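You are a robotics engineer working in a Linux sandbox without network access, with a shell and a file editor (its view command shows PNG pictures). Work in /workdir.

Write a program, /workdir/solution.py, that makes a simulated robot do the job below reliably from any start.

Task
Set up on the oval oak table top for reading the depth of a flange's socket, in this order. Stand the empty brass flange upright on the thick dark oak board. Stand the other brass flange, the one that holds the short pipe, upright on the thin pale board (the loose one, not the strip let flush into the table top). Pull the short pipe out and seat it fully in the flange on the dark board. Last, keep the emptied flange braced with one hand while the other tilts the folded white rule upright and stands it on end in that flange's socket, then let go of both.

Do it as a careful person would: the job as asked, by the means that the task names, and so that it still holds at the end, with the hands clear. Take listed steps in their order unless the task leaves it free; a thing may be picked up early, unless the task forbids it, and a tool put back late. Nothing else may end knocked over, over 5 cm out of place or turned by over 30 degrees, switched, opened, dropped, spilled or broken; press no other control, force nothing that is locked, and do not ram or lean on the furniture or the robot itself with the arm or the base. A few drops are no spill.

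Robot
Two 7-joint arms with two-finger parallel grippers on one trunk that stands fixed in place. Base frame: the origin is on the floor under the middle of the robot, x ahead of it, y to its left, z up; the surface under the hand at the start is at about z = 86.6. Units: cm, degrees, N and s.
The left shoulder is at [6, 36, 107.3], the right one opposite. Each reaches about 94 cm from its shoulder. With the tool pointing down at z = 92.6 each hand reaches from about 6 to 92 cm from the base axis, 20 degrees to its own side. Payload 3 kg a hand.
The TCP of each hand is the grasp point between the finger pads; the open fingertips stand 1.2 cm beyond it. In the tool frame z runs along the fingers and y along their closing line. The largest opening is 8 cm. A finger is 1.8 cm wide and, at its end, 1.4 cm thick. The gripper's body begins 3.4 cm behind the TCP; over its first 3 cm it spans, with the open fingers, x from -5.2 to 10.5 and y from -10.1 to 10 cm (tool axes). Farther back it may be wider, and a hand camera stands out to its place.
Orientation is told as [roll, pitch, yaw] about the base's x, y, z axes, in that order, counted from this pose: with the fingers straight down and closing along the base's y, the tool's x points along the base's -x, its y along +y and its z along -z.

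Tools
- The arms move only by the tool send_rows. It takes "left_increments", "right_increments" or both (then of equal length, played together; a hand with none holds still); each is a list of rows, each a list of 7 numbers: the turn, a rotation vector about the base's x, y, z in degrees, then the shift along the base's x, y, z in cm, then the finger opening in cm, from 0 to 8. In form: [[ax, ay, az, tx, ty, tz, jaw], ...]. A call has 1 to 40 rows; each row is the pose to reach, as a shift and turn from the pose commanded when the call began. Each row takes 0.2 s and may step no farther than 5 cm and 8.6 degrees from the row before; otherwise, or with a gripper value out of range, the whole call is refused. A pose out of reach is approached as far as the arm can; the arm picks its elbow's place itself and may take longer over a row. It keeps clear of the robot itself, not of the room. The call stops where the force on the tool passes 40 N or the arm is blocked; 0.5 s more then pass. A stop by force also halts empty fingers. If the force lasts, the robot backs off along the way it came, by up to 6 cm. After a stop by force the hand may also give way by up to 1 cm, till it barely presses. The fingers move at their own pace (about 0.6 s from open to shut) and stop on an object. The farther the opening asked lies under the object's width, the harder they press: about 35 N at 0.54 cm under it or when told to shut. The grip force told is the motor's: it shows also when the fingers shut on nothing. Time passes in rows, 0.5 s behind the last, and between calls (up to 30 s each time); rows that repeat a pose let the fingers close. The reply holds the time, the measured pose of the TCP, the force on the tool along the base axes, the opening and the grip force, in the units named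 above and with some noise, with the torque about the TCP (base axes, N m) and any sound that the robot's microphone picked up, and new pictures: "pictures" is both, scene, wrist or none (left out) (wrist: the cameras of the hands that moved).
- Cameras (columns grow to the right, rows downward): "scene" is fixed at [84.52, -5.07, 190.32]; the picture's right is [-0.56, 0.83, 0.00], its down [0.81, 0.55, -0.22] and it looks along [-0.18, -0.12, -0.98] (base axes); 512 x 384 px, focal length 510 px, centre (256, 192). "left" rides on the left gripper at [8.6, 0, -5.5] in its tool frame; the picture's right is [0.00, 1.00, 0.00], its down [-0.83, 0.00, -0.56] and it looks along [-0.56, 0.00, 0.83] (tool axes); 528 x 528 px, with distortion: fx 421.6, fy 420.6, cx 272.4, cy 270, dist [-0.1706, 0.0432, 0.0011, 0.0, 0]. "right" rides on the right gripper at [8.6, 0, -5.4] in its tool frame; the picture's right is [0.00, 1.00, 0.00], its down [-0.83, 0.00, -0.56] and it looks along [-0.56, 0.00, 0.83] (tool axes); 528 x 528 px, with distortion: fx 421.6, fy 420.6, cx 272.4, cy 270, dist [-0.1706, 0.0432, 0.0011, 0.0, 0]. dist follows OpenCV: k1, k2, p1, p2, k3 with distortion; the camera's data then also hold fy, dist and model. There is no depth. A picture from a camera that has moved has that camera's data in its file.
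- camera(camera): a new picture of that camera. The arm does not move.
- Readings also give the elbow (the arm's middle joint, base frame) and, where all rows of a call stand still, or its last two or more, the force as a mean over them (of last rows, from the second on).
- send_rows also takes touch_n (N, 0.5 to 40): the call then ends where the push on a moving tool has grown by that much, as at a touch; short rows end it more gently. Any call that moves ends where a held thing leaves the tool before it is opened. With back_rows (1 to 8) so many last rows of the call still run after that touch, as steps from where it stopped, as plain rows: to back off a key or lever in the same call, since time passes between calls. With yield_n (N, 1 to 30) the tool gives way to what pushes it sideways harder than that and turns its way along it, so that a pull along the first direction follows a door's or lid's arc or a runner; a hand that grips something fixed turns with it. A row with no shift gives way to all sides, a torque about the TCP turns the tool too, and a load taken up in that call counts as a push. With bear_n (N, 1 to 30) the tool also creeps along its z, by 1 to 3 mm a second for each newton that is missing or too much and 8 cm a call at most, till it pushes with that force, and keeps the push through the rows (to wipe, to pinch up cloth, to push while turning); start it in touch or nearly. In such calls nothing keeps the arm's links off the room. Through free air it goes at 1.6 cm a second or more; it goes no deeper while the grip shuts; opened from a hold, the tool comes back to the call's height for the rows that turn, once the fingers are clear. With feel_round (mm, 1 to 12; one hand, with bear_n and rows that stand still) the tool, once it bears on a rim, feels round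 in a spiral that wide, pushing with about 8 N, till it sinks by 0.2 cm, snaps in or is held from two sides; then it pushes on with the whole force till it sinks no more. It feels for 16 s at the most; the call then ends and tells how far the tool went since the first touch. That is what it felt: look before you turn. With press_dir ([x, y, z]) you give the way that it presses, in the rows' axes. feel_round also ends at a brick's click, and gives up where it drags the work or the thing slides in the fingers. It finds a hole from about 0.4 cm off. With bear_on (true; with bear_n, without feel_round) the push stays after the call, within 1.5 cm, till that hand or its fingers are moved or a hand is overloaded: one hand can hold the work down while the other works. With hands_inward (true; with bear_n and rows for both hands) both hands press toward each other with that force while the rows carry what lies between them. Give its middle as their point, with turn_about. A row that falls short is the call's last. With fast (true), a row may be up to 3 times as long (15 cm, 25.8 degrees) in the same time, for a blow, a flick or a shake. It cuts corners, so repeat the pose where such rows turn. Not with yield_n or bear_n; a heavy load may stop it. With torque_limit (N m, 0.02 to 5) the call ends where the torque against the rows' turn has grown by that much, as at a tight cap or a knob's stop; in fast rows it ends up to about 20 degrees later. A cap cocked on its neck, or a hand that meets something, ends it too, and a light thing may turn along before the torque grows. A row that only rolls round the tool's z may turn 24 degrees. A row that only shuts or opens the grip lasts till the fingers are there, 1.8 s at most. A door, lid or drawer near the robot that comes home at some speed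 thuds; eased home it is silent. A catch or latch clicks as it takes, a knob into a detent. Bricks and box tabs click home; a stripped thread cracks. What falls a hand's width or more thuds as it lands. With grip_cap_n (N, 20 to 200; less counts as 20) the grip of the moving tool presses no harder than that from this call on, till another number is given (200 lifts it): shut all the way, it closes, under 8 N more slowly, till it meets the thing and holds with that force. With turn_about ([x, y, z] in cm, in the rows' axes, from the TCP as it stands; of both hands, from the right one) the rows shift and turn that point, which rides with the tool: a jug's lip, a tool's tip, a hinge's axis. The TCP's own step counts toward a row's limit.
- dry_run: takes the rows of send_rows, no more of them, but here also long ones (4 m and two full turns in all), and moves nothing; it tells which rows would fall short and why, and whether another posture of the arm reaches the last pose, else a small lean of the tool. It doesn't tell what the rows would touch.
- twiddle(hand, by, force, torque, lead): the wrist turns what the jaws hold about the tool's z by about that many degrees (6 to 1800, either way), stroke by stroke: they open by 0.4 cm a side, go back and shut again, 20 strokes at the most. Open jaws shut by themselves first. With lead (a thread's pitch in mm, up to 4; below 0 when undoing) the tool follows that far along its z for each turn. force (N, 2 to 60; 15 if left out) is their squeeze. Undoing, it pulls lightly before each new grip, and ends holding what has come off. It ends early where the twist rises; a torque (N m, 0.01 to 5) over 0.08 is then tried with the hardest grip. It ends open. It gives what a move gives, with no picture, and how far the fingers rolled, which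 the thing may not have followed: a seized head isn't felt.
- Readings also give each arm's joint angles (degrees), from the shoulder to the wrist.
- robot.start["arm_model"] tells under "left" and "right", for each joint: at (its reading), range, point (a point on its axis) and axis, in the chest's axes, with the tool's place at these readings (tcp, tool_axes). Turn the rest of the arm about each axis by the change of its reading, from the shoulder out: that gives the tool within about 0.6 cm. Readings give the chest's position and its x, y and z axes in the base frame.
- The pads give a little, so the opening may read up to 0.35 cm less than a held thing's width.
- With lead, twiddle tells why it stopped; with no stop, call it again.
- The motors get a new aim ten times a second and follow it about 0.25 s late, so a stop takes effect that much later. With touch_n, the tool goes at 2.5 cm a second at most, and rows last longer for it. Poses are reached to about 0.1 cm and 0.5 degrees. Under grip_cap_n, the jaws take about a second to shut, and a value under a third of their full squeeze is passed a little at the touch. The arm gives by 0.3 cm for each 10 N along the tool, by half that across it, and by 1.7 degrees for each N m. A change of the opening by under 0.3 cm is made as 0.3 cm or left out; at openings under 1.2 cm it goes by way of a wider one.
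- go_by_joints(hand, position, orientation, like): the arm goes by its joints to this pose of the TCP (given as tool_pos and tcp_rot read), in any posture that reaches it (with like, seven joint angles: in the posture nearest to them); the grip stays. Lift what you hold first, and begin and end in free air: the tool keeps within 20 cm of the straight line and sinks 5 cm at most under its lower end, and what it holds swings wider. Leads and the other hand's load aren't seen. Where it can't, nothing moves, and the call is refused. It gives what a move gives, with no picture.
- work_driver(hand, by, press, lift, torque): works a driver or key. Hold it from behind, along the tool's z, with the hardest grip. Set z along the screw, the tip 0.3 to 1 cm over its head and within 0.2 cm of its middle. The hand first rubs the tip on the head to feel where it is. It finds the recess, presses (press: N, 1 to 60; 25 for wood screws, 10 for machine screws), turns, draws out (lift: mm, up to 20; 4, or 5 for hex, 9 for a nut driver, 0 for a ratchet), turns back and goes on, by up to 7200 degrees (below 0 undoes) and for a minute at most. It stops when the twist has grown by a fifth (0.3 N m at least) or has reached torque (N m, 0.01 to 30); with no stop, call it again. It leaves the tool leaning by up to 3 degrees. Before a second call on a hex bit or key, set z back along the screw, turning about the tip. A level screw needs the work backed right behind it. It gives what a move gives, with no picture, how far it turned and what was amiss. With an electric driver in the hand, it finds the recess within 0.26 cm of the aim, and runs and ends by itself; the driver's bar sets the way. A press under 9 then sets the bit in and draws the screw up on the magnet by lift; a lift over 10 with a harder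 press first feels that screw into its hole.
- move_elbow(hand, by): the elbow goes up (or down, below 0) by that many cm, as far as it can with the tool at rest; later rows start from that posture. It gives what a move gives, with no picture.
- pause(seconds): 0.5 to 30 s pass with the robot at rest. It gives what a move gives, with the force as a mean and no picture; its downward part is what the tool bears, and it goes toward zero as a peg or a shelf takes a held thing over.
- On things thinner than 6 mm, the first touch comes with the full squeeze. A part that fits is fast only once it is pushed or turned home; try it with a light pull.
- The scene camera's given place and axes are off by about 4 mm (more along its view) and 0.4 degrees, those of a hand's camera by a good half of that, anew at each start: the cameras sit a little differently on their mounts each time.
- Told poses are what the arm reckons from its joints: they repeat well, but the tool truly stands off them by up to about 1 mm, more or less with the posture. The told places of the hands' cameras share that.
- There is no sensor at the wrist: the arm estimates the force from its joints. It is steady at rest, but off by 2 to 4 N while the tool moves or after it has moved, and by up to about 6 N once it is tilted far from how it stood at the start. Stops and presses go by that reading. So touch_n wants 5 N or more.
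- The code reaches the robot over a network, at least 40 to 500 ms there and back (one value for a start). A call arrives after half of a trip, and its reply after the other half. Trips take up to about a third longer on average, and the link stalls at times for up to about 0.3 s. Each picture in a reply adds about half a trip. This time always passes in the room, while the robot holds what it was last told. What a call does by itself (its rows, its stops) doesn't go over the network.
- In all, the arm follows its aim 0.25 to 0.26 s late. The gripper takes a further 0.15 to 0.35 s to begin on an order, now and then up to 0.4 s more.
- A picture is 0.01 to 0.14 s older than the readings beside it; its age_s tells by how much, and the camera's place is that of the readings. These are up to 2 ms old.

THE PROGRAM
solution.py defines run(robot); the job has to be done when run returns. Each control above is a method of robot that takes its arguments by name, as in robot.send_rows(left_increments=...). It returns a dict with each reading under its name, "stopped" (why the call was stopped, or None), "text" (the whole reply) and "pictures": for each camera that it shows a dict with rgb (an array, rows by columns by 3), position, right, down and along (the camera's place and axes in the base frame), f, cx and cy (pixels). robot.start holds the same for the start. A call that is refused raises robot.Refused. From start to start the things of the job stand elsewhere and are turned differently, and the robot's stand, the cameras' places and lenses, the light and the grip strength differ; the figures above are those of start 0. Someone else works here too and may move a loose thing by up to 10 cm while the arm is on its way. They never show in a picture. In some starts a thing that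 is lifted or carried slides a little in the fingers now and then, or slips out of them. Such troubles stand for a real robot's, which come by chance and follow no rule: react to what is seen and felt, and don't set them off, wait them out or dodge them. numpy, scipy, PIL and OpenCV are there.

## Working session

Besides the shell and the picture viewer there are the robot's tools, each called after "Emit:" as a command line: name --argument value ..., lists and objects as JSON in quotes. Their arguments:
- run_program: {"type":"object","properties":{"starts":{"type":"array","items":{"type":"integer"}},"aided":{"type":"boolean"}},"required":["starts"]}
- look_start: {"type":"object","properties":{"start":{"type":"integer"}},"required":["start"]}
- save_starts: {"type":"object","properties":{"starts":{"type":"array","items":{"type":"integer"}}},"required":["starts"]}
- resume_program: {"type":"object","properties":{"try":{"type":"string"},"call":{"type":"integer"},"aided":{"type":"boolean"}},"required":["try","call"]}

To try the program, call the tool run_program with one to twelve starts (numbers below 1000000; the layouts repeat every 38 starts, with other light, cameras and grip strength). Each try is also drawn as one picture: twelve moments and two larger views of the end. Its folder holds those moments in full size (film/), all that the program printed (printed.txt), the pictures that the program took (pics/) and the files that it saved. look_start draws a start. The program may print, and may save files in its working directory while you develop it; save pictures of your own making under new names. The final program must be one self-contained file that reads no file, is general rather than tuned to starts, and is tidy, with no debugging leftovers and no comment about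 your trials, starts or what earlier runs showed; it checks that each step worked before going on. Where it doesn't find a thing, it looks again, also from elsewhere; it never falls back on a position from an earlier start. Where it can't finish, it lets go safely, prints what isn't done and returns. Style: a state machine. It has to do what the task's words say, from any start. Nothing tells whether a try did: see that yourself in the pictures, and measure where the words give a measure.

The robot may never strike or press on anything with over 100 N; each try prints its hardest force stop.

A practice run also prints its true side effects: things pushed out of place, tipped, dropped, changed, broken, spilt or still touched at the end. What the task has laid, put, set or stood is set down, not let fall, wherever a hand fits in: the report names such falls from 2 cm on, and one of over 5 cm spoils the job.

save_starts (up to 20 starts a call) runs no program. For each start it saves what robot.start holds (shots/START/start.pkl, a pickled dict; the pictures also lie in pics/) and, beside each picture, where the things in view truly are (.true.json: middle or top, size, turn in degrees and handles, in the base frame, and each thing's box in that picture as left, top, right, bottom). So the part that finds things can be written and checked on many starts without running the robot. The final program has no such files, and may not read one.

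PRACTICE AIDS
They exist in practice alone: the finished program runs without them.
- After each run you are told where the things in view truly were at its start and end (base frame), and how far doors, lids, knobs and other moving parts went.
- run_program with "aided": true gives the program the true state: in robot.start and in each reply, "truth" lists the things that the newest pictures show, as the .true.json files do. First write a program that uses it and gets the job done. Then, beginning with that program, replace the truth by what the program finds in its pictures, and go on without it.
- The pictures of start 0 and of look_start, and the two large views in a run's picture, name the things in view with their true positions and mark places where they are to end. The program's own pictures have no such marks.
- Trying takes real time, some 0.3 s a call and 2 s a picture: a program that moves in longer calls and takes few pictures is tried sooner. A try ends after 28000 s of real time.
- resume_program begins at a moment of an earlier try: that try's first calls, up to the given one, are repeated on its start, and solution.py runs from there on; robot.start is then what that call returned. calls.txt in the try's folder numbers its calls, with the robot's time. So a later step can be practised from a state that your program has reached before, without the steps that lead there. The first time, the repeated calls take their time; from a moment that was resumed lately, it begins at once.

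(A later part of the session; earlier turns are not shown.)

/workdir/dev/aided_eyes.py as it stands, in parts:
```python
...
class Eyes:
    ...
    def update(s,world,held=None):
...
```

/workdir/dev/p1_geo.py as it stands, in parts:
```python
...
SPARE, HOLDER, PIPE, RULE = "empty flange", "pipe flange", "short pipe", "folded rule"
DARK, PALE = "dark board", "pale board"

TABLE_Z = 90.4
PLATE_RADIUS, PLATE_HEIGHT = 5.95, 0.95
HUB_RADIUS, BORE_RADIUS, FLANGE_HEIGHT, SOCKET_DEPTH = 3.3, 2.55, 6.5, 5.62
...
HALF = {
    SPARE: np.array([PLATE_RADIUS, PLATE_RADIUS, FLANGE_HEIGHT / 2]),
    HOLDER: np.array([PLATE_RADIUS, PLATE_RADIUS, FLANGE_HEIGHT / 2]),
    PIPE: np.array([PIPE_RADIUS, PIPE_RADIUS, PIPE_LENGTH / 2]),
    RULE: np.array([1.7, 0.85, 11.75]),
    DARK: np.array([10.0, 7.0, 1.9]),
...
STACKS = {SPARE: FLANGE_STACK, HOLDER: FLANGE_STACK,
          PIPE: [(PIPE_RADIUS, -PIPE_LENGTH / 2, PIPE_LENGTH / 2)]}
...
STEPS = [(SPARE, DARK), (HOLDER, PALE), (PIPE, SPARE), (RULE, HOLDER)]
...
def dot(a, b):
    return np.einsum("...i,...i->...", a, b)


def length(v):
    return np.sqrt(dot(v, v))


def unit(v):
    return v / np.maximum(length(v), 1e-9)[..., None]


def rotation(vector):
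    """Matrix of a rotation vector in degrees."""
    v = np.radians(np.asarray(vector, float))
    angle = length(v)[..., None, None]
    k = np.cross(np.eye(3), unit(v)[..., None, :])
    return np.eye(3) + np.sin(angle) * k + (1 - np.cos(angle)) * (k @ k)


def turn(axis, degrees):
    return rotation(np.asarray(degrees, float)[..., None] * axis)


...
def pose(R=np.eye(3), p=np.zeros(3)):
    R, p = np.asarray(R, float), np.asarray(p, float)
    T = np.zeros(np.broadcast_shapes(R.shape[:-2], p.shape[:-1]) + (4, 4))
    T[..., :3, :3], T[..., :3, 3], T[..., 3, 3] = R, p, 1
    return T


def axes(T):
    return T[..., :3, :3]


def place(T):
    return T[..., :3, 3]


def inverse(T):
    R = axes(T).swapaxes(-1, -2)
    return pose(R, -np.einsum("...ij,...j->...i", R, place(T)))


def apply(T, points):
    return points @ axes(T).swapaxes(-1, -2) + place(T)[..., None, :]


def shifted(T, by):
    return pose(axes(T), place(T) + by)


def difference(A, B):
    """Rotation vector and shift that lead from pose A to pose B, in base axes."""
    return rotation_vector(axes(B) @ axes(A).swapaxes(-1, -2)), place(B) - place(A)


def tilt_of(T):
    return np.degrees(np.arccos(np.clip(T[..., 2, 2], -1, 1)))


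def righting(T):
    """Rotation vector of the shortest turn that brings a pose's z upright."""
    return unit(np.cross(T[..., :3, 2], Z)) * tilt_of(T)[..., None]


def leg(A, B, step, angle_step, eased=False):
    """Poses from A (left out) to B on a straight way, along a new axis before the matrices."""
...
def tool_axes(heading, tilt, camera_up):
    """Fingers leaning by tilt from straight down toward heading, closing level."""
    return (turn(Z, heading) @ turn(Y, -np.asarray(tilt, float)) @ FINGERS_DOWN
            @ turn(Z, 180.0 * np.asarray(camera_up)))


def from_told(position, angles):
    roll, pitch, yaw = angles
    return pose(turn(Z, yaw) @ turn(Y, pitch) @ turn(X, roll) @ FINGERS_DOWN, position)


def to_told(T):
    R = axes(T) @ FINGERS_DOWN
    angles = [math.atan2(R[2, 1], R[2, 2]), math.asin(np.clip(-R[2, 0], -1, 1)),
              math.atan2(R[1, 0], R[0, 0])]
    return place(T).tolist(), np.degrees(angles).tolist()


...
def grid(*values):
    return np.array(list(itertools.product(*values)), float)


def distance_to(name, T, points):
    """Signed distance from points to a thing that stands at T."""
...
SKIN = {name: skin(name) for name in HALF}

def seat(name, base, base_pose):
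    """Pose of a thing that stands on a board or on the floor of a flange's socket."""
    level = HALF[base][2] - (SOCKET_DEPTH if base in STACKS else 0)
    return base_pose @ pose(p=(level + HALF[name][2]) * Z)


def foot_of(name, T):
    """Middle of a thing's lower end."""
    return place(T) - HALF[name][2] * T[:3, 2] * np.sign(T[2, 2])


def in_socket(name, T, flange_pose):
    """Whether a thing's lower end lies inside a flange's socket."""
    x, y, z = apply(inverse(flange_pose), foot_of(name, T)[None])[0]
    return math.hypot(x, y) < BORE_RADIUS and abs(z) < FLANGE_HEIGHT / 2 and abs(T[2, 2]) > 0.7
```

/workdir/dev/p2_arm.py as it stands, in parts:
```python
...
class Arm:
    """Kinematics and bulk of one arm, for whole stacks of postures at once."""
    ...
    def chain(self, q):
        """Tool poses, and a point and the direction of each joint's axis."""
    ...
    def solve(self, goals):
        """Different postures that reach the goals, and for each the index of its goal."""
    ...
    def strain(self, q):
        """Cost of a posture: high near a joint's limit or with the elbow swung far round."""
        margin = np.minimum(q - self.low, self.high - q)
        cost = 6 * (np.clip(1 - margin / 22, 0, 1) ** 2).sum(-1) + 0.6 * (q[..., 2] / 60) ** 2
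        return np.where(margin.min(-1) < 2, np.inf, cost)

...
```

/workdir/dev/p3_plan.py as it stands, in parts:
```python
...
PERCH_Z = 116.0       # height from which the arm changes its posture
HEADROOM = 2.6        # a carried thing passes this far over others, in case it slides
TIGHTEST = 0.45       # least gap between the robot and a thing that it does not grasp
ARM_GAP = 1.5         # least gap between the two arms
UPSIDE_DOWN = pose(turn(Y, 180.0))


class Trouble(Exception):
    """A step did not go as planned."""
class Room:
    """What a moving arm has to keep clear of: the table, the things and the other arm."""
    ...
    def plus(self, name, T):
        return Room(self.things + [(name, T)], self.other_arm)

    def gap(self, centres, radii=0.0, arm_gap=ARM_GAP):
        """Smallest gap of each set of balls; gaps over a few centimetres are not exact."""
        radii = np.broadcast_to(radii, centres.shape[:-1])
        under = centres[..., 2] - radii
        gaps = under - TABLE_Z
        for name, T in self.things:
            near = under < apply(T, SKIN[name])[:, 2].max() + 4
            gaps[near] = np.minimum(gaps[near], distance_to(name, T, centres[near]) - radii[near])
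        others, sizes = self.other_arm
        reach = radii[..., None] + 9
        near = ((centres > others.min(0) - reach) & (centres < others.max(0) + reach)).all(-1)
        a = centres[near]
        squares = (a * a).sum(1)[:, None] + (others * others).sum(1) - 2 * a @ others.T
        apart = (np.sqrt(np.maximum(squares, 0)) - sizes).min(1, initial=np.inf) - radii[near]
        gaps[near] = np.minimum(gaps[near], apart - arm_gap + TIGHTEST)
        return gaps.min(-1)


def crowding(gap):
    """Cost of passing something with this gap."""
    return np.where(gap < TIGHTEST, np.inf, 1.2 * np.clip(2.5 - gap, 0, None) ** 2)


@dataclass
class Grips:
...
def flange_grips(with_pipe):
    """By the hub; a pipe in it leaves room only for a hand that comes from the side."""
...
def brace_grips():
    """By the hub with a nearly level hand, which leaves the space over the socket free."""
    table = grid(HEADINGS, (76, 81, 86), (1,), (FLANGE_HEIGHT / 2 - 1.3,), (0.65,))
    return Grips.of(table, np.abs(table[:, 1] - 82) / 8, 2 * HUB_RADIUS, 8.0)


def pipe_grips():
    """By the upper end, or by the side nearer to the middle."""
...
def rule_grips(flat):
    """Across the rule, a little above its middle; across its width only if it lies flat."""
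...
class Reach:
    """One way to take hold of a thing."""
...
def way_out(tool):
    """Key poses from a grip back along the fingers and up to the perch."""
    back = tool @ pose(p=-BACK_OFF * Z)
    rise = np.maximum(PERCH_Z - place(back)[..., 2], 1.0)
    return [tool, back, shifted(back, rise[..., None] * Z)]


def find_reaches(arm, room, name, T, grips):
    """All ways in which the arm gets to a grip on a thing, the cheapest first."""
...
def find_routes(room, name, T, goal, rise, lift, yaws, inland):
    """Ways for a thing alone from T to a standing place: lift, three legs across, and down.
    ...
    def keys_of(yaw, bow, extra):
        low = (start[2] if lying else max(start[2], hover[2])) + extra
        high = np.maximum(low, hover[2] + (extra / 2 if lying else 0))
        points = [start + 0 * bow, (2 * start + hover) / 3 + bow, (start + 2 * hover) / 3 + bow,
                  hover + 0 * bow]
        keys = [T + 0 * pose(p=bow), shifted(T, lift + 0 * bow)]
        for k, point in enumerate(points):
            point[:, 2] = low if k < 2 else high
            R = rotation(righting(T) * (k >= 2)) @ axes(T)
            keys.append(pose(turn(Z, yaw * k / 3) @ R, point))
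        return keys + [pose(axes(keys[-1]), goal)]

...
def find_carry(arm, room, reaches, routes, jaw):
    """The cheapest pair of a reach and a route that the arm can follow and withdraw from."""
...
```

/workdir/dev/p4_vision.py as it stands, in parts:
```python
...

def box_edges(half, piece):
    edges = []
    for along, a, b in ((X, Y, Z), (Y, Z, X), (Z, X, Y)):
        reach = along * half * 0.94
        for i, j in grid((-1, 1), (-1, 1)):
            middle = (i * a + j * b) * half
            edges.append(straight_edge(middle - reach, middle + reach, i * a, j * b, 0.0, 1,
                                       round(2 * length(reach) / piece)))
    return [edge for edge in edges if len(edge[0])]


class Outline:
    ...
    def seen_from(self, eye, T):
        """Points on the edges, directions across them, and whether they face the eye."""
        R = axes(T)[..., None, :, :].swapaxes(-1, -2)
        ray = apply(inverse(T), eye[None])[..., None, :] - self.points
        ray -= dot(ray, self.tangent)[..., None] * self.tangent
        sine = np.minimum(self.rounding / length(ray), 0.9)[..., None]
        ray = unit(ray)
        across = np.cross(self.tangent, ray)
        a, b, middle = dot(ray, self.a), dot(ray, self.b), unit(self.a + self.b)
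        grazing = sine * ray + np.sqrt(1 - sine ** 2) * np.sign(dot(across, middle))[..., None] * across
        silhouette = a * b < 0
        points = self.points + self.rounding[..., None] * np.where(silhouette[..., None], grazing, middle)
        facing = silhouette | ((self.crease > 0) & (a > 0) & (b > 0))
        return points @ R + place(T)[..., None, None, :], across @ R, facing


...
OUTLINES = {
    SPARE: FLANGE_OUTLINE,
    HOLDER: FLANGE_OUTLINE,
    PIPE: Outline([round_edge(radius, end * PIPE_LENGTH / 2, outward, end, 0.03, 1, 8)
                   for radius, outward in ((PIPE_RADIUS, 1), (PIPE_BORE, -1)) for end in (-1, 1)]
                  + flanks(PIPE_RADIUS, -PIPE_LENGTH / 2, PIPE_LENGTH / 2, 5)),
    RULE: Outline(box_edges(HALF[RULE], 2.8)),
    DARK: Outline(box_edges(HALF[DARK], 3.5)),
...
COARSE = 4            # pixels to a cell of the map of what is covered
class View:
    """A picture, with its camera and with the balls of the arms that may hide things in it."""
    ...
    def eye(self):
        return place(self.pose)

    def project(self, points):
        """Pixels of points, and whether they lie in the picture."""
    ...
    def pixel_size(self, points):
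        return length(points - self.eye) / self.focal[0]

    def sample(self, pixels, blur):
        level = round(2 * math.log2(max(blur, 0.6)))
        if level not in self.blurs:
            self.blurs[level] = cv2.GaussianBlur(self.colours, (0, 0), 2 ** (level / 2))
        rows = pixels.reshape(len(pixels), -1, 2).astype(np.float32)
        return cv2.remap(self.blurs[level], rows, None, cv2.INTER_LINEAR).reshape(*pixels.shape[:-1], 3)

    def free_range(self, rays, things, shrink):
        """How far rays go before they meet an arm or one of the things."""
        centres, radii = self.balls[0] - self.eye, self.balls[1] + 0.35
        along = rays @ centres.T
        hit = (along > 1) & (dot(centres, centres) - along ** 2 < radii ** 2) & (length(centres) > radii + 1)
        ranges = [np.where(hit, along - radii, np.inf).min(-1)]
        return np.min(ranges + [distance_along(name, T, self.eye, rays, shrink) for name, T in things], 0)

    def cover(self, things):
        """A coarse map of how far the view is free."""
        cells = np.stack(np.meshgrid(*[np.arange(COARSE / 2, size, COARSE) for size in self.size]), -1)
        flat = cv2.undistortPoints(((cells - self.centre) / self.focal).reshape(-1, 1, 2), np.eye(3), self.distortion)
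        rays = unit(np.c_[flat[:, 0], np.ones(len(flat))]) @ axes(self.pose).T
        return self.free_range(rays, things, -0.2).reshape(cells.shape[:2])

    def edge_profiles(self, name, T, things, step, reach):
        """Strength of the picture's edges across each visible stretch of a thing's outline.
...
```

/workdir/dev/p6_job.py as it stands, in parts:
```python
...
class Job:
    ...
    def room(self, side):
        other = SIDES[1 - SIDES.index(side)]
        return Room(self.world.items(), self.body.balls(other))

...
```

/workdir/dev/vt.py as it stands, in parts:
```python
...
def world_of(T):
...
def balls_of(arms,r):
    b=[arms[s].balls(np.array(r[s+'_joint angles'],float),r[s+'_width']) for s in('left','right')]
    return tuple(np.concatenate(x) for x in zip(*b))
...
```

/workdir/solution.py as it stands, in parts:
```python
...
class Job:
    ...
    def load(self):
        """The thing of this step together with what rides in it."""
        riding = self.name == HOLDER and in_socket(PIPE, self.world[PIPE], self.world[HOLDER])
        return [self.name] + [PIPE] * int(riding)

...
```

View /workdir/view/m.png

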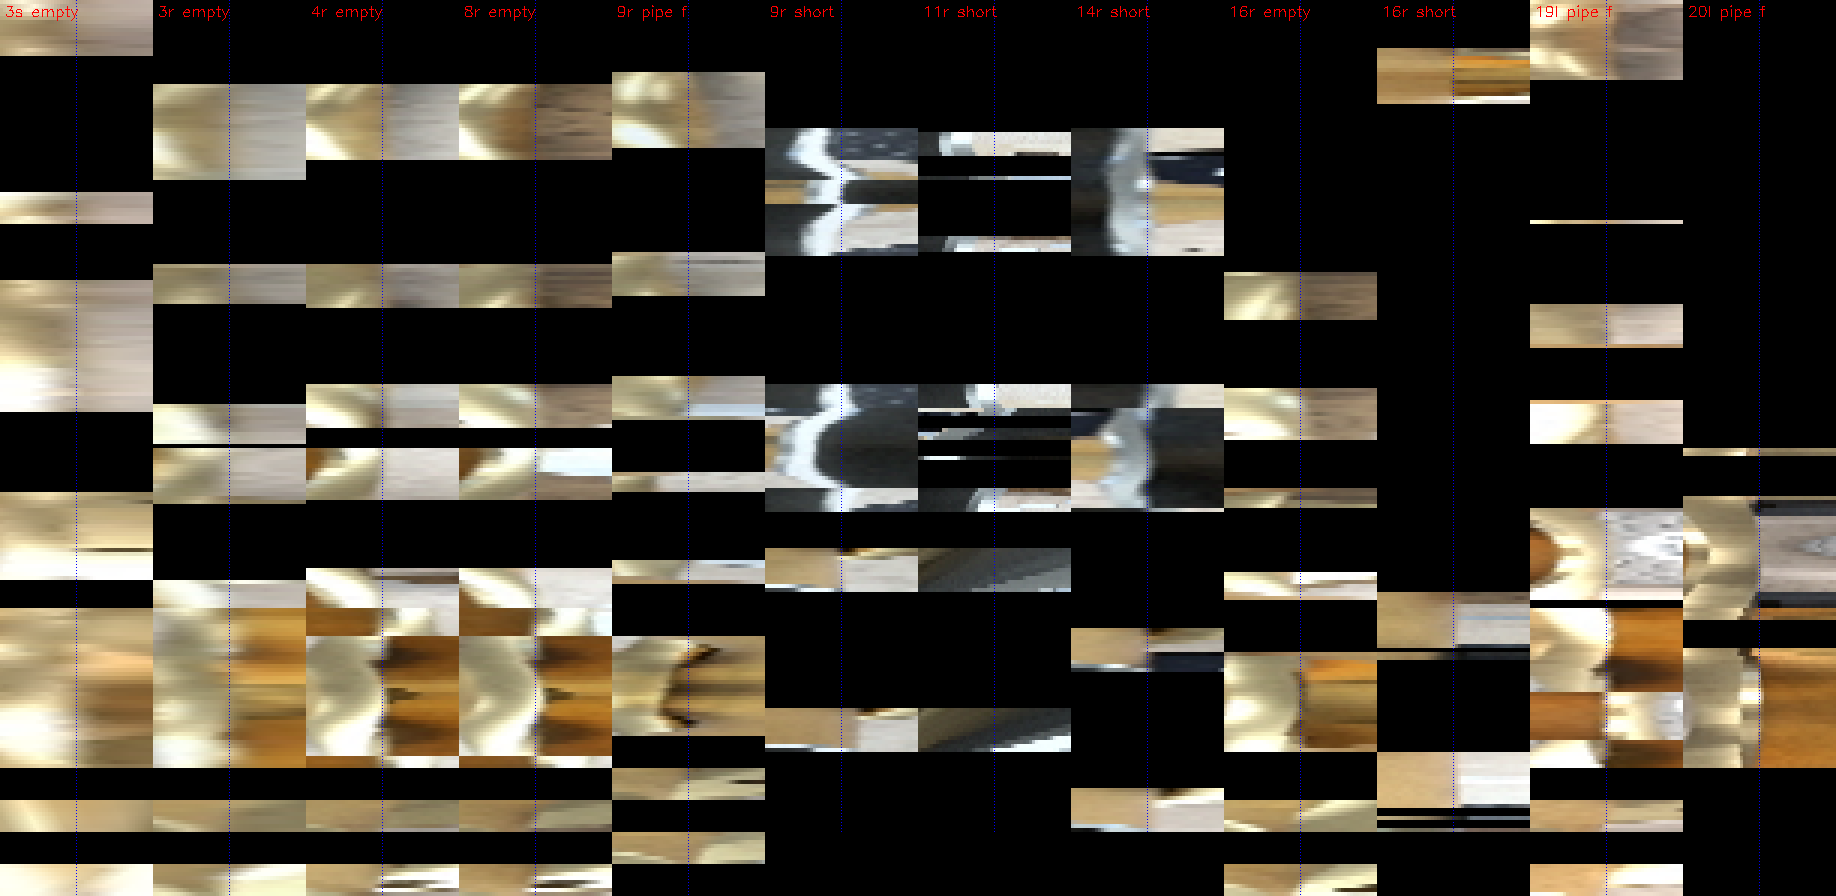

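```bash
cd /workdir; python3 - <<'E'
s=open('dev/p1_geo.py').read()
s=s.replace('''def righting(T):
    """Rotation vector of the shortest turn that brings a pose's z upright."""
    return unit(np.cross(T[..., :3, 2], Z)) * tilt_of(T)[..., None]
''','''def turn_between(a, b):
    """The shortest turn from one direction to another."""
    normal = np.cross(a, b)
    return turn(unit(normal + 1e-7 * X), np.degrees(np.arctan2(length(normal), dot(a, b))))


def upright(T):
    return turn_between(T[:3, 2], Z) @ axes(T)
''')
s=s.replace('''def seat(name, base, base_pose):''','''def likest(name, T, like):
    """The same pose of a thing, with its frame as near to another as the thing's symmetry allows."""
    if name in STACKS:
        flip = -1 if name == PIPE and T[:3, 2] @ like[:3, 2] < 0 else 1
        return pose(turn_between(like[:3, 2], flip * T[:3, 2]) @ axes(like), place(T))
    frames = axes(T) * np.array([(1, 1, 1), (1, -1, -1), (-1, 1, -1), (-1, -1, 1)])[:, None]
    return pose(frames[np.argmax((frames * axes(like)).sum((1, 2)))], place(T))


def displacement(name, A, B):
    """How far any part of a thing moves between two poses."""
    return length(apply(likest(name, B, A), SKIN[name]) - apply(A, SKIN[name])).max()


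def seat(name, base, base_pose):''')
s=s.replace('''    return base_pose @ pose(p=(level + HALF[name][2]) * Z)''','''    return base_pose @ pose(p=(level + HALF[name][2]) * Z)''')
s=s.replace('''DARK, PALE = "dark board", "pale board"
''','''DARK, PALE = "dark board", "pale board"
FLANGES, BOARDS = (SPARE, HOLDER), (DARK, PALE)
''')
open('dev/p1_geo.py','w').write(s)

s=open('dev/p3_plan.py').read()
a=s.index('    def gap(self'); b=s.index('def crowding')
s=s[:a]+'''    def gap(self, centres, radii=0.0, arm_gap=ARM_GAP):
        """Smallest gap of each set of balls; gaps over a few centimetres are not exact."""
        points = centres.reshape(-1, 3)
        radii = np.broadcast_to(radii, centres.shape[:-1]).ravel()
        gaps = [self.gaps(points[i:i + BLOCK], radii[i:i + BLOCK], arm_gap)
                for i in range(0, len(points) + 1, BLOCK)]
        return np.concatenate(gaps).reshape(centres.shape[:-1]).min(-1)

    def gaps(self, points, radii, arm_gap):
        under = points[:, 2] - radii
        gaps = under - TABLE_Z
        for name, T in self.things:
            near = under < apply(T, SKIN[name])[:, 2].max() + 4
            gaps[near] = np.minimum(gaps[near], distance_to(name, T, points[near]) - radii[near])
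        others, sizes = self.other_arm
        reach = radii[:, None] + 9
        near = ((points > others.min(0) - reach) & (points < others.max(0) + reach)).all(-1)
        squares = dot(points[near], points[near])[:, None] + dot(others, others) - 2 * points[near] @ others.T
        apart = (np.sqrt(np.maximum(squares, 0)) - sizes).min(1) - radii[near]
        gaps[near] = np.minimum(gaps[near], apart - arm_gap + TIGHTEST)
        return gaps


'''+s[b:]
s=s.replace('''UPSIDE_DOWN = pose(turn(Y, 180.0))
''','''BLOCK = 8000          # points that are checked at a time
UPSIDE_DOWN = pose(turn(Y, 180.0))
''')
s=s.replace('''            R = rotation(righting(T) * (k >= 2)) @ axes(T)
            keys.append(pose(turn(Z, yaw * k / 3) @ R, point))''','''            keys.append(pose(turn(Z, yaw * k / 3) @ (axes(T) if k < 2 else upright(T)), point))''')
s+='''

def find_way(arm, room, start, goal, jaw):
    """Postures that lead through free air to a goal, if need be with the arm drawn up or aside."""
    swing, raising, bend = grid((0, -12, -30, 12), (0, -8, -18, -32), (0, 12, -12, 28)).T
    detours = np.zeros((len(swing), 7))
    detours[:, 0], detours[:, 1], detours[:, 3] = swing, raising, bend
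    ways = np.stack([start + 0 * detours, start + detours, goal + detours, goal + 0 * detours], 1)
    q = np.concatenate([np.linspace(ways[:, k], ways[:, k + 1], count, axis=1)
                        for k, count in enumerate((7, 26, 7))], 1)
    gaps = room.gap(*arm.balls(q, jaw))
    wanted = min(3.0, gaps[0, 0] - 0.2, gaps[0, -1] - 0.2)
    clear = (gaps.min(1) >= wanted) & np.isfinite(arm.strain(ways[:, 1:3])).all(1)
    clear[0] = gaps[0].min() >= wanted
    if not clear.any():
        raise Trouble(f"no clear way for the {arm.side} arm")
    return ways[np.argmin(np.where(clear, length(detours), np.inf)), 1:]


def find_seat(room, name, base, base_pose):
    """Where a thing is to stand: in the middle of its base, or beside that to clear its neighbours."""
    middle = seat(name, base, base_pose)
    if base in FLANGES:
        return place(middle)
    offsets = grid(np.linspace(-2.4, 2.4, 13), np.linspace(-1.0, 1.0, 5), (0,))
    places = apply(middle, offsets)
    gap = room.without(base).gap(places[:, None] + SKIN[name] + 0.01 * Z)
    gap = np.where(gap >= HALF[base][2] * 2 - 0.05, 1.2, gap)
    return places[np.argmin(length(offsets * [1, 2, 0]) + 12 * np.clip(1.0 - gap, 0, None))]
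'''
s=s.replace('''    gap = room.without(base).gap(places[:, None] + SKIN[name] + 0.01 * Z)
    gap = np.where(gap >= HALF[base][2] * 2 - 0.05, 1.2, gap)
''','''    gap = room.without(base).gap(places[:, None] + SKIN[name])
''')
open('dev/p3_plan.py','w').write(s)

s=open('dev/p4_vision.py').read()
s=s.replace("round(2 * length(reach) / piece)))\n    return [edge for edge in edges if len(edge[0])]","max(shortest, round(2 * length(reach) / piece))))\n    return edges")
s=s.replace("def box_edges(half, piece):","def box_edges(half, piece, shortest=1):")
s=s.replace("box_edges(HALF[RULE], 2.8)","box_edges(HALF[RULE], 3.2, 2)")
s=s.replace("self.balls[1] + 0.35","self.balls[1] + 0.5")
s=s.replace("sine = np.minimum(self.rounding / length(ray), 0.9)[..., None]","sine = np.minimum(self.rounding / (length(ray) + 1e-6), 0.9)[..., None]")
open('dev/p4_vision.py','w').write(s)
E
cat > dev/p4b_eyes.py <<'E'


# ---------------------------------------------------------------- fitting poses to pictures

CAMERAS = ("scene", "left", "right")
SLOTS = {name: slice(6 * i, 6 * i + 6) for i, name in enumerate([*HALF, *CAMERAS])}

# Standard deviations of poses: three shifts, then three turns.
MOUNTING = {"scene": (0.4, 0.4, 0.6, 0.4, 0.4, 0.4), "left": (0.3,) * 6, "right": (0.3,) * 6}
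DRIFT = {**dict.fromkeys(HALF, (0.025, 0.025, 0.005, 0.01, 0.01, 0.1)), "scene": (0.01,) * 6,
         "left": (0.04,) * 6, "right": (0.04,) * 6}
RESTING = (0.8, 0.8, 0.04, 0.1, 0.1, 5.0)
LOOSE = (0.8, 0.8, 0.8, 5.0, 5.0, 5.0)
IN_SOCKET = {PIPE: (0.15, 0.15, 0.05, 1.2, 1.2, 1.0), RULE: (0.5, 0.5, 0.15, 4.0, 4.0, 12.0)}
IN_FINGERS = (0.35, 0.06, 0.35, 0.8, 2.5, 0.8)


@dataclass
class Belief:
    """Poses of the things and mounting errors of the cameras, with their joint covariance."""
    things: dict
    mounts: dict
    covariance: np.ndarray

    def changed(self, change, covariance):
        small = {name: pose(rotation(change[slot][3:]), change[slot][:3]) for name, slot in SLOTS.items()}
        things = {name: pose(axes(small[name]) @ axes(T), place(T) + place(small[name]))
                  for name, T in self.things.items()}
        return Belief(things, {name: T @ small[name] for name, T in self.mounts.items()}, covariance)

    def assuming(self, poses, spread, frame):
        """With things put at these poses, give or take joint shifts along and turns about a frame."""
        covariance, modes = self.covariance.copy(), np.zeros((len(self.covariance), 6))
        for name, T in poses.items():
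            slot = SLOTS[name]
            covariance[slot], covariance[:, slot] = 0, 0
            covariance[slot, slot] = np.diag(np.square(IN_SOCKET[PIPE] if modes.any() else DRIFT[name]))
            lever = np.radians(np.cross(axes(frame).T, place(T) - place(frame)).T)
            modes[slot] = np.block([[axes(frame), lever], [np.zeros((3, 3)), axes(frame)]]) * spread
        return Belief({**self.things, **poses}, self.mounts, covariance + modes @ modes.T)

    def without(self, *names):
        things = {name: T for name, T in self.things.items() if name not in names}
        return Belief(things, self.mounts, self.covariance)


@dataclass
class Fit:
    belief: Belief
    edges: int = 0        # stretches of the outline in view
    matched: int = 0      # those that lie on an edge in the picture

    @property
    def merit(self):
        """Evidence for the pose if above zero, against it if below."""
        return self.matched - 0.42 * self.edges

    @property
    def sure(self):
        return self.merit > 1.5 + 0.13 * self.edges


def nearest_edges(offsets, strengths):
    """Where each profile has its edge, how wide its steps are, and how clear the edge is."""
    rows, count = np.arange(len(offsets)), offsets.shape[1]
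    near = np.exp(-0.5 * np.linspace(-1.5, 1.5, count) ** 2)
    peak = np.clip(np.argmax(strengths * near, 1), 1, count - 2)
    before, at, after = (strengths[rows, peak + k] for k in (-1, 0, 1))
    step = offsets[:, 1] - offsets[:, 0]
    between = np.clip((after - before) / np.maximum(2 * (2 * at - before - after), 1e-6), -1, 1)
    clear = at ** 2 / (at ** 2 + 0.03 ** 2 + (2 * np.median(strengths, 1)) ** 2)
    return offsets[rows, peak] + between * step, step, clear


def measure_outline(name, belief, view, coarseness):
    """Offsets of the edges in a picture from a thing's outline, with their derivatives."""
    T = belief.things[name]
    view.pose = view.told @ belief.mounts[view.camera]
    profiles = view.edge_profiles(name, T, belief.things.items(), coarseness, 6)
    if profiles is None:
        return None
    points, across, offsets, strengths = profiles
    J = np.zeros((len(points), len(belief.covariance)))
    J[:, SLOTS[name]] = np.c_[across, np.radians(np.cross(points - place(T), across))]
    J[:, SLOTS[view.camera]] = -np.c_[across @ axes(view.pose),
                                      np.radians(np.cross(points - view.eye, across)) @ axes(view.pose)]
    return J, *nearest_edges(offsets, strengths)


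def fit_outlines(names, belief, views):
    """Pull the outlines of things onto the edges in the pictures, from coarse to fine."""
    information = np.linalg.inv(belief.covariance)
    change, fit = np.zeros(len(information)), Fit(belief)
    for coarseness in (0.2, 0.13, 0.08, 0.05, 0.035):
        parts = [measure_outline(name, fit.belief, view, coarseness) for name in names for view in views]
        if not any(parts):
            continue
        J, miss, step, clear = (np.concatenate(part) for part in zip(*filter(None, parts)))
        target = miss + J @ change
        for width in (4, 2.5, 1.5, 1.5):
            weight = clear / (1 + (miss / (width * step)) ** 2) ** 2 / (step ** 2 + 0.05 ** 2)
            covariance = np.linalg.inv(information + J.T * weight @ J)
            change = covariance @ (J.T * weight @ target)
            miss = target - J @ change
        matched = (np.abs(miss) < 1.2 * step + 0.03) & (clear > 0.3)
        fit = Fit(belief.changed(change, covariance), len(miss), int(matched.sum()))
    return fit


# ---------------------------------------------------------------- searching for a thing

# Lightness, warmth and greenness of each thing against the table top: from, to.
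BRASS = (-1.3, 0.12, 0.07), (0.3, 1.6, 0.6)
TINTS = {SPARE: BRASS, HOLDER: BRASS, PIPE: BRASS,
         DARK: ((-0.9, 0.12, -0.04), (-0.18, 0.6, 0.1)),
         PALE: ((-0.3, -0.06, -0.02), (0.12, 0.12, 0.06)),
         RULE: ((-0.55, -0.35, -0.06), (0.25, -0.04, 0.05))}

WITHIN_REACH = grid(np.arange(44, 114, 0.8), np.arange(-62, 22, 0.8))
TABLE_PATCH = grid(np.arange(64, 100, 2.0), np.arange(-44, 10, 2.0), (TABLE_Z,))


def attitudes(name, fallen):
    """The way in which a thing usually rests, or the other ways in which a fall may leave it."""
    if name in BOARDS:
        table = [] if fallen else grid(np.arange(0, 180, 5), (0,), (0,))
    elif name == RULE:
        table = grid(np.arange(0, 180, 3), (90,), (90 * fallen,))
        if fallen:
            table = [*table, *grid(np.arange(0, 360, 5), (68, 76, 84), (0, 90))]
    elif not fallen:
        table = [(0, 0, 0), *(grid(np.arange(0, 180, 6), (90,), (0,)) if name == PIPE else [])]
    else:
        tilts = (58, 70, 81) if name == PIPE else (8, 18, 28, 40, 115)
        table = grid(np.arange(0, 360, 12), tilts, (0,))
    return [turn(Z, heading) @ turn(Y, tilt) @ turn(Z, roll) for heading, tilt, roll in table]


def resting_poses(name, R, places, things):
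    """Poses of a thing in one attitude over many places, let down onto the table or a board."""
    points = SKIN[name] @ R.T
    heights = np.full(len(places), TABLE_Z - points[:, 2].min())
    for board in BOARDS:
        if board in things and name not in BOARDS:
            T = things[board]
            near = length(places - place(T)[:2]) < length(HALF[board]) + length(HALF[name])
            local = (places[near, None] + points[:, :2] - place(T)[:2]) @ T[:2, :2]
            over = (np.abs(local) < HALF[board][:2] - 0.8).all(-1)
            tops = np.where(over, T[2, 3] + HALF[board][2] - points[:, 2], 0).max(-1)
            heights[near] = np.maximum(heights[near], tops)
    return pose(R, np.c_[places, heights])


class Search:
    """Scores very many poses of one thing by its colour and by the edges round it."""

    def __init__(self, name, belief, views):
        self.name, self.things, self.maps = name, belief.things, []
        low, high = TINTS[name]
        for view in views:
            view.pose = view.told @ belief.mounts[view.camera]
            free = view.cover([thing for thing in self.things.items() if thing[0] not in BOARDS])
            pixels, shown = self.visible(view, free, TABLE_PATCH)
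            if shown.sum() < 60:
                continue
            table = view.sample(pixels[shown][None], 1.5)[0]
            table = np.median(table[table[:, 0] >= np.median(table[:, 0])], 0)
            blur = 0.3 / np.median(view.pixel_size(TABLE_PATCH[shown]))
            colours = cv2.GaussianBlur(view.colours, (0, 0), blur) - table
            self.maps.append((view, free, colours, ((colours > low) & (colours < high)).all(-1)))

    @staticmethod
    def visible(view, free, points):
        pixels, inside = view.project(points)
        pixels = np.rint(pixels).astype(int)
        cells = pixels // COARSE
        return pixels, inside & (free[cells[..., 1], cells[..., 0]] > length(points - view.eye))

    def share_of_tint(self, points):
        right, count = 0, 0
        for view, free, _, tinted in self.maps:
            pixels, shown = self.visible(view, free, points)
            right = right + (shown & tinted[pixels[..., 1], pixels[..., 0]]).sum(-1)
            count = count + shown.sum(-1)
        return right / (count + 0.5)

    def edge_score(self, points, across):
        total, count = 0, 0
        for view, free, colours, _ in self.maps:
            pixels, shown = self.visible(view, free, np.stack([points - 0.45 * across, points + 0.45 * across]))
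            one, other = colours[pixels[..., 1], pixels[..., 0]]
            full = 0.06 if self.name == PALE else 0.2
            total = total + (shown.all(0) * np.minimum(length(one - other) / full, 1)).sum(-1)
            count = count + shown.all(0).sum(-1)
        return total / (count + 0.4 * points.shape[-2])

    def best(self, places, fallen, count):
        """The most promising poses that differ from each other."""
        if not self.maps:
            return []
        middles = np.c_[places, np.full(len(places), TABLE_Z)][:, None] + grid((-1, 0, 1), (-1, 0, 1), (1, 3, 5))
        places = places[self.share_of_tint(middles) > 0.1]
        probes = 0.6 * SKIN[self.name][::max(1, len(SKIN[self.name]) // 7)]
        poses, scores = [np.zeros((0, 4, 4))], [np.zeros(0)]
        for R in attitudes(self.name, fallen):
            T = resting_poses(self.name, R, places, self.things)
            tint = self.share_of_tint(apply(T, probes))
            T, tint = T[tint > 0.45], tint[tint > 0.45]
            points, across, facing = OUTLINES[self.name].seen_from(100 * Z, pose(R))
            points, across = points[facing.all(1)].mean(1), across[facing.all(1)].mean(1)
            score = np.minimum(tint, 0.8) * self.edge_score(place(T)[:, None] + points, across)
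            top = np.argsort(-score)[:200]
            poses.append(T[top])
            scores.append(score[top])
        poses, scores, chosen = np.concatenate(poses), np.concatenate(scores), []
        ends = apply(poses, HALF[self.name] * ([X, -X] if self.name in BOARDS else [Z, -Z]))
        while len(chosen) < count and scores.max(initial=0) > 0:
            i = np.argmax(scores)
            chosen.append(poses[i])
            apart = np.minimum(length(ends - ends[i]).max(1), length(ends - ends[i, ::-1]).max(1))
            scores[apart < (3.0 if self.name in BOARDS else 1.3)] = 0
        return chosen


# ---------------------------------------------------------------- keeping track of the things

class Eyes:
    """Keeps the belief up to date with new pictures, and searches for what is not where it was."""

    def __init__(self, body):
        self.body, self.views = body, []
        spread = np.concatenate([LOOSE] * len(HALF) + [MOUNTING[camera] for camera in CAMERAS])
        self.belief = Belief({}, dict.fromkeys(CAMERAS, np.eye(4)), np.diag(spread ** 2))

    def look(self, sides, held=None, tool=None, changed=()):
        """Look with the scene camera and these hands; returns the things that are confirmed.

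        `held` are the expected poses of what the tool holds, and `changed` names things
        whose poses are only roughly known.
        """
        pictures, balls = self.body.pictures(sides), self.body.all_balls()
        self.views = [View(camera, picture, balls) for camera, picture in pictures.items()]
        self.belief.covariance += np.diag(np.concatenate([DRIFT[name] for name in SLOTS]) ** 2)
        self.belief.things.update(held or {})
        seen, doubtful = set(), []
        for name in (SPARE, HOLDER, DARK, PIPE, PALE, RULE):
            if held and name in held:
                continue
            known = name in self.belief.things and name not in changed
            fit = fit_outlines([name], self.belief, self.views) if known else None
            if fit and fit.sure:
                self.belief = fit.belief
                seen.add(name)
            elif not fit or fit.edges >= 10:
                doubtful.append(name)
        if held and self.find_in_fingers(held, tool):
            seen.update(held)
        seen.update(name for name in doubtful if self.find_again(name, name in changed))
        return seen

    def attempt(self, name, T, spread, handicap=0.0):
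        """The fit that starts from a guessed pose, and its rank among other guesses."""
        pivot = foot_of(name, T) if spread is IN_SOCKET.get(name) else place(T)
        fit = fit_outlines([name], self.belief.assuming({name: T}, spread, pose(p=pivot)), self.views)
        return fit.merit - handicap, fit

    def socket_guesses(self, name):
        for flange in FLANGES:
            if flange in self.belief.things:
                foot = self.belief.things[flange] @ pose(p=(FLANGE_HEIGHT / 2 - SOCKET_DEPTH) * Z)
                if name == PIPE:
                    yield foot @ pose(p=HALF[name] * Z), IN_SOCKET[name], 0
                    for stuck in (1.5, 3.0, 4.5, 5.7):
                        yield foot @ pose(p=(HALF[name] + stuck) * Z), LOOSE, 5
                elif name == RULE and self.may_be_in_socket:
                    for heading, x, y in grid(range(0, 180, 30), (-12, 0, 12), (-8, 0, 8)):
                        R = turn(Z, heading) @ rotation([x, y, 0])
                        yield foot @ pose(R) @ pose(p=HALF[name] * Z), IN_SOCKET[name], 2

    def guesses(self, name, last):
        """Poses to try for a thing, in rounds from the likeliest to the least likely."""
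        places = [WITHIN_REACH]
        if last is not None:
            lying = abs(last[2, 2]) < 0.05 or last[2, 0] ** 2 + last[2, 1] ** 2 < 0.001
            places.insert(0, WITHIN_REACH[length(WITHIN_REACH - place(last)[:2]) < 14])
            yield [(last, RESTING, 0 if lying else 5)] + [(last, LOOSE, 4)] * (name not in BOARDS)
        if name in IN_SOCKET:
            yield self.socket_guesses(name)
        search = Search(name, self.belief.without(name), self.views)
        for area in places:
            yield [(T, RESTING, 2) for T in search.best(area, False, 8)]
            if last is not None or name in self.handled:
                yield [(T, LOOSE, 6) for T in search.best(area, True, 10)]

    def find_again(self, name, changed):
        """Weigh other poses of a thing against the last one; returns whether one is confirmed."""
        last = self.belief.things.get(name)
        kept = Fit(self.belief) if last is None or changed else fit_outlines([name], self.belief, self.views)
        rank, best = kept.merit + 2, kept
        for guesses in self.guesses(name, last):
            for T, spread, handicap in guesses:
                rank, best = max((rank, best), self.attempt(name, T, spread, handicap), key=lambda pair: pair[0])
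            if best.sure:
                break
        if best.merit > 2:
            self.belief = best.belief
        elif changed or kept.merit < -4:
            self.belief = self.belief.without(name)
        return best.merit > 2

    def find_in_fingers(self, held, tool):
        """Allow for a held thing to have slid or swung in the fingers."""
        fits = []
        for slide, swing in grid((0, 0.8, 1.6, 2.4), (0, -7, 7, -15, 15) if RULE in held else (0,)):
            motion = shifted(tool @ pose(turn(Y, swing)), -slide * Z) @ inverse(tool)
            belief = self.belief.assuming({name: motion @ T for name, T in held.items()}, IN_FINGERS, tool)
            fit = fit_outlines(list(held), belief, self.views)
            fits.append((fit.merit - 1.5 * bool(slide) - 1.5 * bool(swing), fit))
        best = max(fits, key=lambda pair: pair[0])[1]
        self.belief = best.belief if best.merit > 1 else self.belief.assuming(held, IN_FINGERS, tool)
        return best.merit > 1
E
```

```text
(no output)
```

```bash
cd /workdir; python3 - <<'E'
s=open('dev/p4b_eyes.py').read()
a=s.index('class Eyes:')
s=s[:a]+'''class Eyes:
    """Keeps the belief up to date with new pictures, and searches for what is not where it was."""

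    def __init__(self):
        spread = np.concatenate([LOOSE] * len(HALF) + [MOUNTING[camera] for camera in CAMERAS])
        self.belief = Belief({}, dict.fromkeys(CAMERAS, np.eye(4)), np.diag(spread ** 2))
        self.views = []
        self.handled = set()      # things that have been in a hand, and so may have fallen
        self.unsettled = set()    # things that have left the hand and not been seen since

    def left_hand(self, poses):
        """Take note that things have been put down, or have fallen, at about these poses."""
        self.belief.things.update(poses)
        self.handled.update(poses)
        self.unsettled.update(poses)

    def look(self, views, held=None, tool=None):
        """Take in new pictures; `held` are the expected poses of what the tool carries."""
        self.views, held = views, held or {}
        self.belief.covariance += np.diag(np.concatenate([DRIFT[name] for name in SLOTS]) ** 2)
        self.belief.things.update(held)
        doubtful = [name for name in (SPARE, HOLDER, DARK, PIPE, PALE, RULE)
                    if name not in held and self.in_doubt(name)]
        if held:
            self.find_in_fingers(held, tool)
        for name in doubtful:
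            self.find_again(name)
        things = self.belief.things
        if not self.handled and {SPARE, PIPE} <= set(things) and in_socket(PIPE, things[PIPE], things[SPARE]):
            self.belief = self.belief.swapping(SPARE, HOLDER)

    def in_doubt(self, name):
        """Refine the pose of a thing if the pictures bear it out; otherwise tell if they should."""
        if name not in self.belief.things or name in self.unsettled:
            return True
        fit = fit_outlines([name], self.belief, self.views)
        if fit.sure:
            self.belief = fit.belief
        return not fit.sure and fit.edges >= 10

    def socket_guesses(self, name):
        for flange in set(FLANGES) & set(self.belief.things):
            floor = self.belief.things[flange] @ pose(p=(FLANGE_HEIGHT / 2 - SOCKET_DEPTH) * Z)
            if name == PIPE:
                yield floor @ pose(p=HALF[name] * Z), IN_SOCKET[name], 0
                for stuck in (1.5, 3.0, 4.5, 5.7) * (name in self.handled):
                    yield floor @ pose(p=(HALF[name] + stuck) * Z), LOOSE, 5
            elif name == RULE and name in self.handled:
                for heading, x, y in grid(range(0, 180, 30), (-12, 0, 12), (-8, 0, 8)):
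                    lean = pose(turn(Z, heading) @ rotation([x, y, 0]))
                    yield floor @ lean @ pose(p=HALF[name] * Z), IN_SOCKET[name], 2

    def guesses(self, name, last):
        """Poses to try, with their spread and a handicap, in rounds from likely to unlikely."""
        areas, others = [WITHIN_REACH], self.belief.without(name)
        if last is not None:
            areas.insert(0, WITHIN_REACH[length(WITHIN_REACH - place(last)[:2]) < 14])
            socketed = name in IN_SOCKET and any(
                in_socket(name, last, others.things[flange]) for flange in set(FLANGES) & set(others.things))
            yield [(last, IN_SOCKET[name], 0) if socketed else (settled(name, last, others.things), RESTING, 0),
                   *[(last, LOOSE, 5)] * (name in self.handled)]
        yield self.socket_guesses(name)
        search = Search(name, others, self.views)
        for area in areas:
            yield [(T, RESTING, 2) for T in search.best(area, False, 8)]
            if name in self.handled:
                yield [(T, LOOSE, 6) for T in search.best(area, True, 10)]

    def find_again(self, name):
        """Weigh other poses of a thing against the last one, and forget it if none fits."""
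        last = self.belief.things.get(name)
        trusted = last is not None and name not in self.unsettled
        kept = fit_outlines([name], self.belief, self.views) if trusted else Fit(self.belief)
        rank, best = kept.merit + 2 * trusted, kept
        for guesses in self.guesses(name, last):
            for T, spread, handicap in guesses:
                pivot = foot_of(name, T) if spread is IN_SOCKET.get(name) else place(T)
                fit = fit_outlines([name], self.belief.assuming({name: T}, spread, pose(p=pivot)), self.views)
                if fit.merit - handicap > rank:
                    rank, best = fit.merit - handicap, fit
            if best.sure:
                break
        if best.merit > 2:
            self.belief = best.belief
            self.unsettled.discard(name)
        elif kept.merit < -4:
            self.belief = self.belief.without(name)

    def find_in_fingers(self, held, tool):
        """Allow for a held thing to have slid or swung in the fingers."""
        motions = [np.eye(4)] + [pose(p=-slide * Z) for slide in (0.8, 1.6, 2.4)]
        if RULE in held:
            motions += [pose(p=slide * held[RULE][:3, 2]) for slide in (-6, -4, -2, 2, 4, 6)]
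            motions += [tool @ pose(turn(Y, swing)) @ inverse(tool) for swing in (-16, -7, 7, 16)]
        beliefs = [self.belief.assuming({name: motion @ T for name, T in held.items()}, IN_FINGERS, tool)
                   for motion in motions]
        fits = [fit_outlines(list(held), belief, self.views) for belief in beliefs]
        best = fits[np.argmax([fit.merit - 2.5 * (i > 0) for i, fit in enumerate(fits)])]
        self.belief = best.belief if best.merit > 1 else beliefs[0]

    def zero_end(self):
        """Which way along its z the rule's scale begins, told by its red numbers; 0 if unclear."""
        T, redder = self.belief.things[RULE], 0.0
        spots = grid((-HALF[RULE][0] * np.sign(T[2, 0]),), (-0.35, 0, 0.35), (-2.2, -1.8, -1.4, 7.9, 8.3, 8.7))
        spots[:, 0] *= -1
        points = apply(T, np.stack([spots, spots * [1, 1, -1]]))
        for view in self.views:
            pixels, inside = view.project(points)
            rays = points - view.eye
            shown = (inside & (view.free_range(unit(rays), self.belief.things.items(), 0.3) > length(rays))).all(0)
            red = view.sample(pixels, 0.8) @ [0, 1 / 2.4, -0.5]
            redder += ((red[0] - red[1]) * shown).sum()
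        return -np.sign(redder) * (abs(redder) > 0.1)
'''
s=s.replace('''        spots = grid((-HALF[RULE][0] * np.sign(T[2, 0]),), (-0.35, 0, 0.35), (-2.2, -1.8, -1.4, 7.9, 8.3, 8.7))
        spots[:, 0] *= -1
''','''        spots = grid((HALF[RULE][0] * np.sign(T[2, 0]),), (-0.35, 0, 0.35), (-2.2, -1.8, -1.4, 7.9, 8.3, 8.7))
''')
s=s.replace('''    def without(self, *names):
        things = {name: T for name, T in self.things.items() if name not in names}
        return Belief(things, self.mounts, self.covariance)
''','''    def without(self, *names):
        things = {name: T for name, T in self.things.items() if name not in names}
        return Belief(things, self.mounts, self.covariance)

    def swapping(self, one, other):
        names = {one: other, other: one}
        order = np.r_[tuple(SLOTS[names.get(name, name)] for name in SLOTS)]
        things = {names.get(name, name): T for name, T in self.things.items()}
        return Belief(things, self.mounts, self.covariance[np.ix_(order, order)])
''')
s=s.replace('''class Search:''','''def settled(name, T, things):
    """The pose in which a thing rests level at about this pose."""
    faces = np.array([Z, -Z, X, -X, Y, -Y] if name not in STACKS else [Z, -Z]) @ axes(T).T
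    top = faces[np.argmax(faces[:, 2])]
    goal = unit(top * [1, 1, 0]) if name == PIPE and top[2] < 0.7 else Z
    return resting_poses(name, turn_between(top, goal) @ axes(T), place(T)[None, :2], things)[0]


class Search:''')
open('dev/p4b_eyes.py','w').write(s)
E
cat > dev/p5_body.py <<'E'


# ---------------------------------------------------------------- moving the arms

SIDES = ("left", "right")


def other_side(side):
    return SIDES[1 - SIDES.index(side)]


class Body:
    """The robot's latest readings, and its moves in terms of poses."""

    def __init__(self, robot):
        self.robot = robot
        self.reading = robot.start
        self.arms = {side: Arm(side, robot.start) for side in SIDES}
        self.jaw = dict.fromkeys(SIDES, 8.0)

    def tool(self, side):
        return from_told(self.reading[f"{side}_tool_pos"], self.reading[f"{side}_tcp_rot"])

    def posture(self, side):
        return np.array(self.reading[f"{side}_joint angles"], float)

    def width(self, side):
        return self.reading[f"{side}_width"]

    def balls(self, side):
        return self.arms[side].balls(self.posture(side), self.width(side))

    def holds(self, side, width=None):
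        """Whether the fingers press on something, of this width if one is given."""
        fits = self.width(side) > 0.5 if width is None else abs(self.width(side) - width) < 0.45
        return fits and self.reading[f"{side}_grasp_force"] > 8

    def call(self, control, **arguments):
        """Use a control of the robot; returns why it stopped early, if it did."""
        try:
            self.reading = getattr(self.robot, control)(**arguments)
        except self.robot.Refused as refusal:
            raise Trouble(f"{control} was refused: {refusal}") from refusal
        return self.reading["stopped"]

    def follow(self, side, keys, step=3.0, angle_step=7.0, **options):
        """Move the tool straight through key poses; returns why it stopped early, if it did."""
        keys = [self.tool(side)] + list(keys)
        path = np.concatenate([leg(a, b, step, angle_step, eased=True) for a, b in zip(keys, keys[1:])])
        while len(path):
            spin, shift = difference(self.tool(side), path[:40])
            count = min([len(spin), *np.flatnonzero(length(spin) > 150)])
            rows = np.c_[spin, shift, np.full(len(spin), self.jaw[side])][:count]
            stopped = self.call("send_rows", **{f"{side}_increments": rows.tolist()}, **options)
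            if stopped:
                return stopped
            path = path[count:]
        return None

    def go(self, side, keys, **options):
        """Like follow, for moves that have to arrive."""
        stopped = self.follow(side, keys, **options)
        if stopped:
            raise Trouble(f"the {side} hand {stopped}")
        spin, shift = difference(self.tool(side), keys[-1])
        if length(shift) > 0.8 or length(spin) > 3:
            raise Trouble(f"the {side} hand fell short by {length(shift):.1f} cm")

    def stand_still(self, sides, rows, **options):
        increments = {f"{side}_increments": [[0.0] * 6 + [self.jaw[side]]] * rows for side in sides}
        return self.call("send_rows", **increments, **options)

    def set_jaw(self, side, jaw):
        self.jaw[side] = jaw
        self.stand_still([side], 2)

    def swing(self, side, goal):
        """Go to a posture by the joints, in pieces that stay close to the straight joint path."""
        start = self.posture(side)
        span = np.abs(goal - start) / [35, 35, 50, 45, 80, 60, 130]
        pieces = math.ceil(span.max() - 0.02)
        for k in range(1, pieces + 1):
            q = start + (goal - start) * k / pieces
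            position, orientation = to_told(self.arms[side].chain(q)[0])
            stopped = self.call("go_by_joints", hand=side, position=position,
                                orientation=orientation, like=q.tolist())
            if stopped:
                raise Trouble(f"the {side} arm {stopped}")

    def views(self, sides):
        """New pictures from the scene camera and from these hands."""
        self.stand_still(sides, 1, pictures="both")
        balls = [np.concatenate(part) for part in zip(*map(self.balls, SIDES))]
        return [View(camera, picture, balls) for camera, picture in self.reading["pictures"].items()]
E
cat > dev/p6_job.py <<'E'


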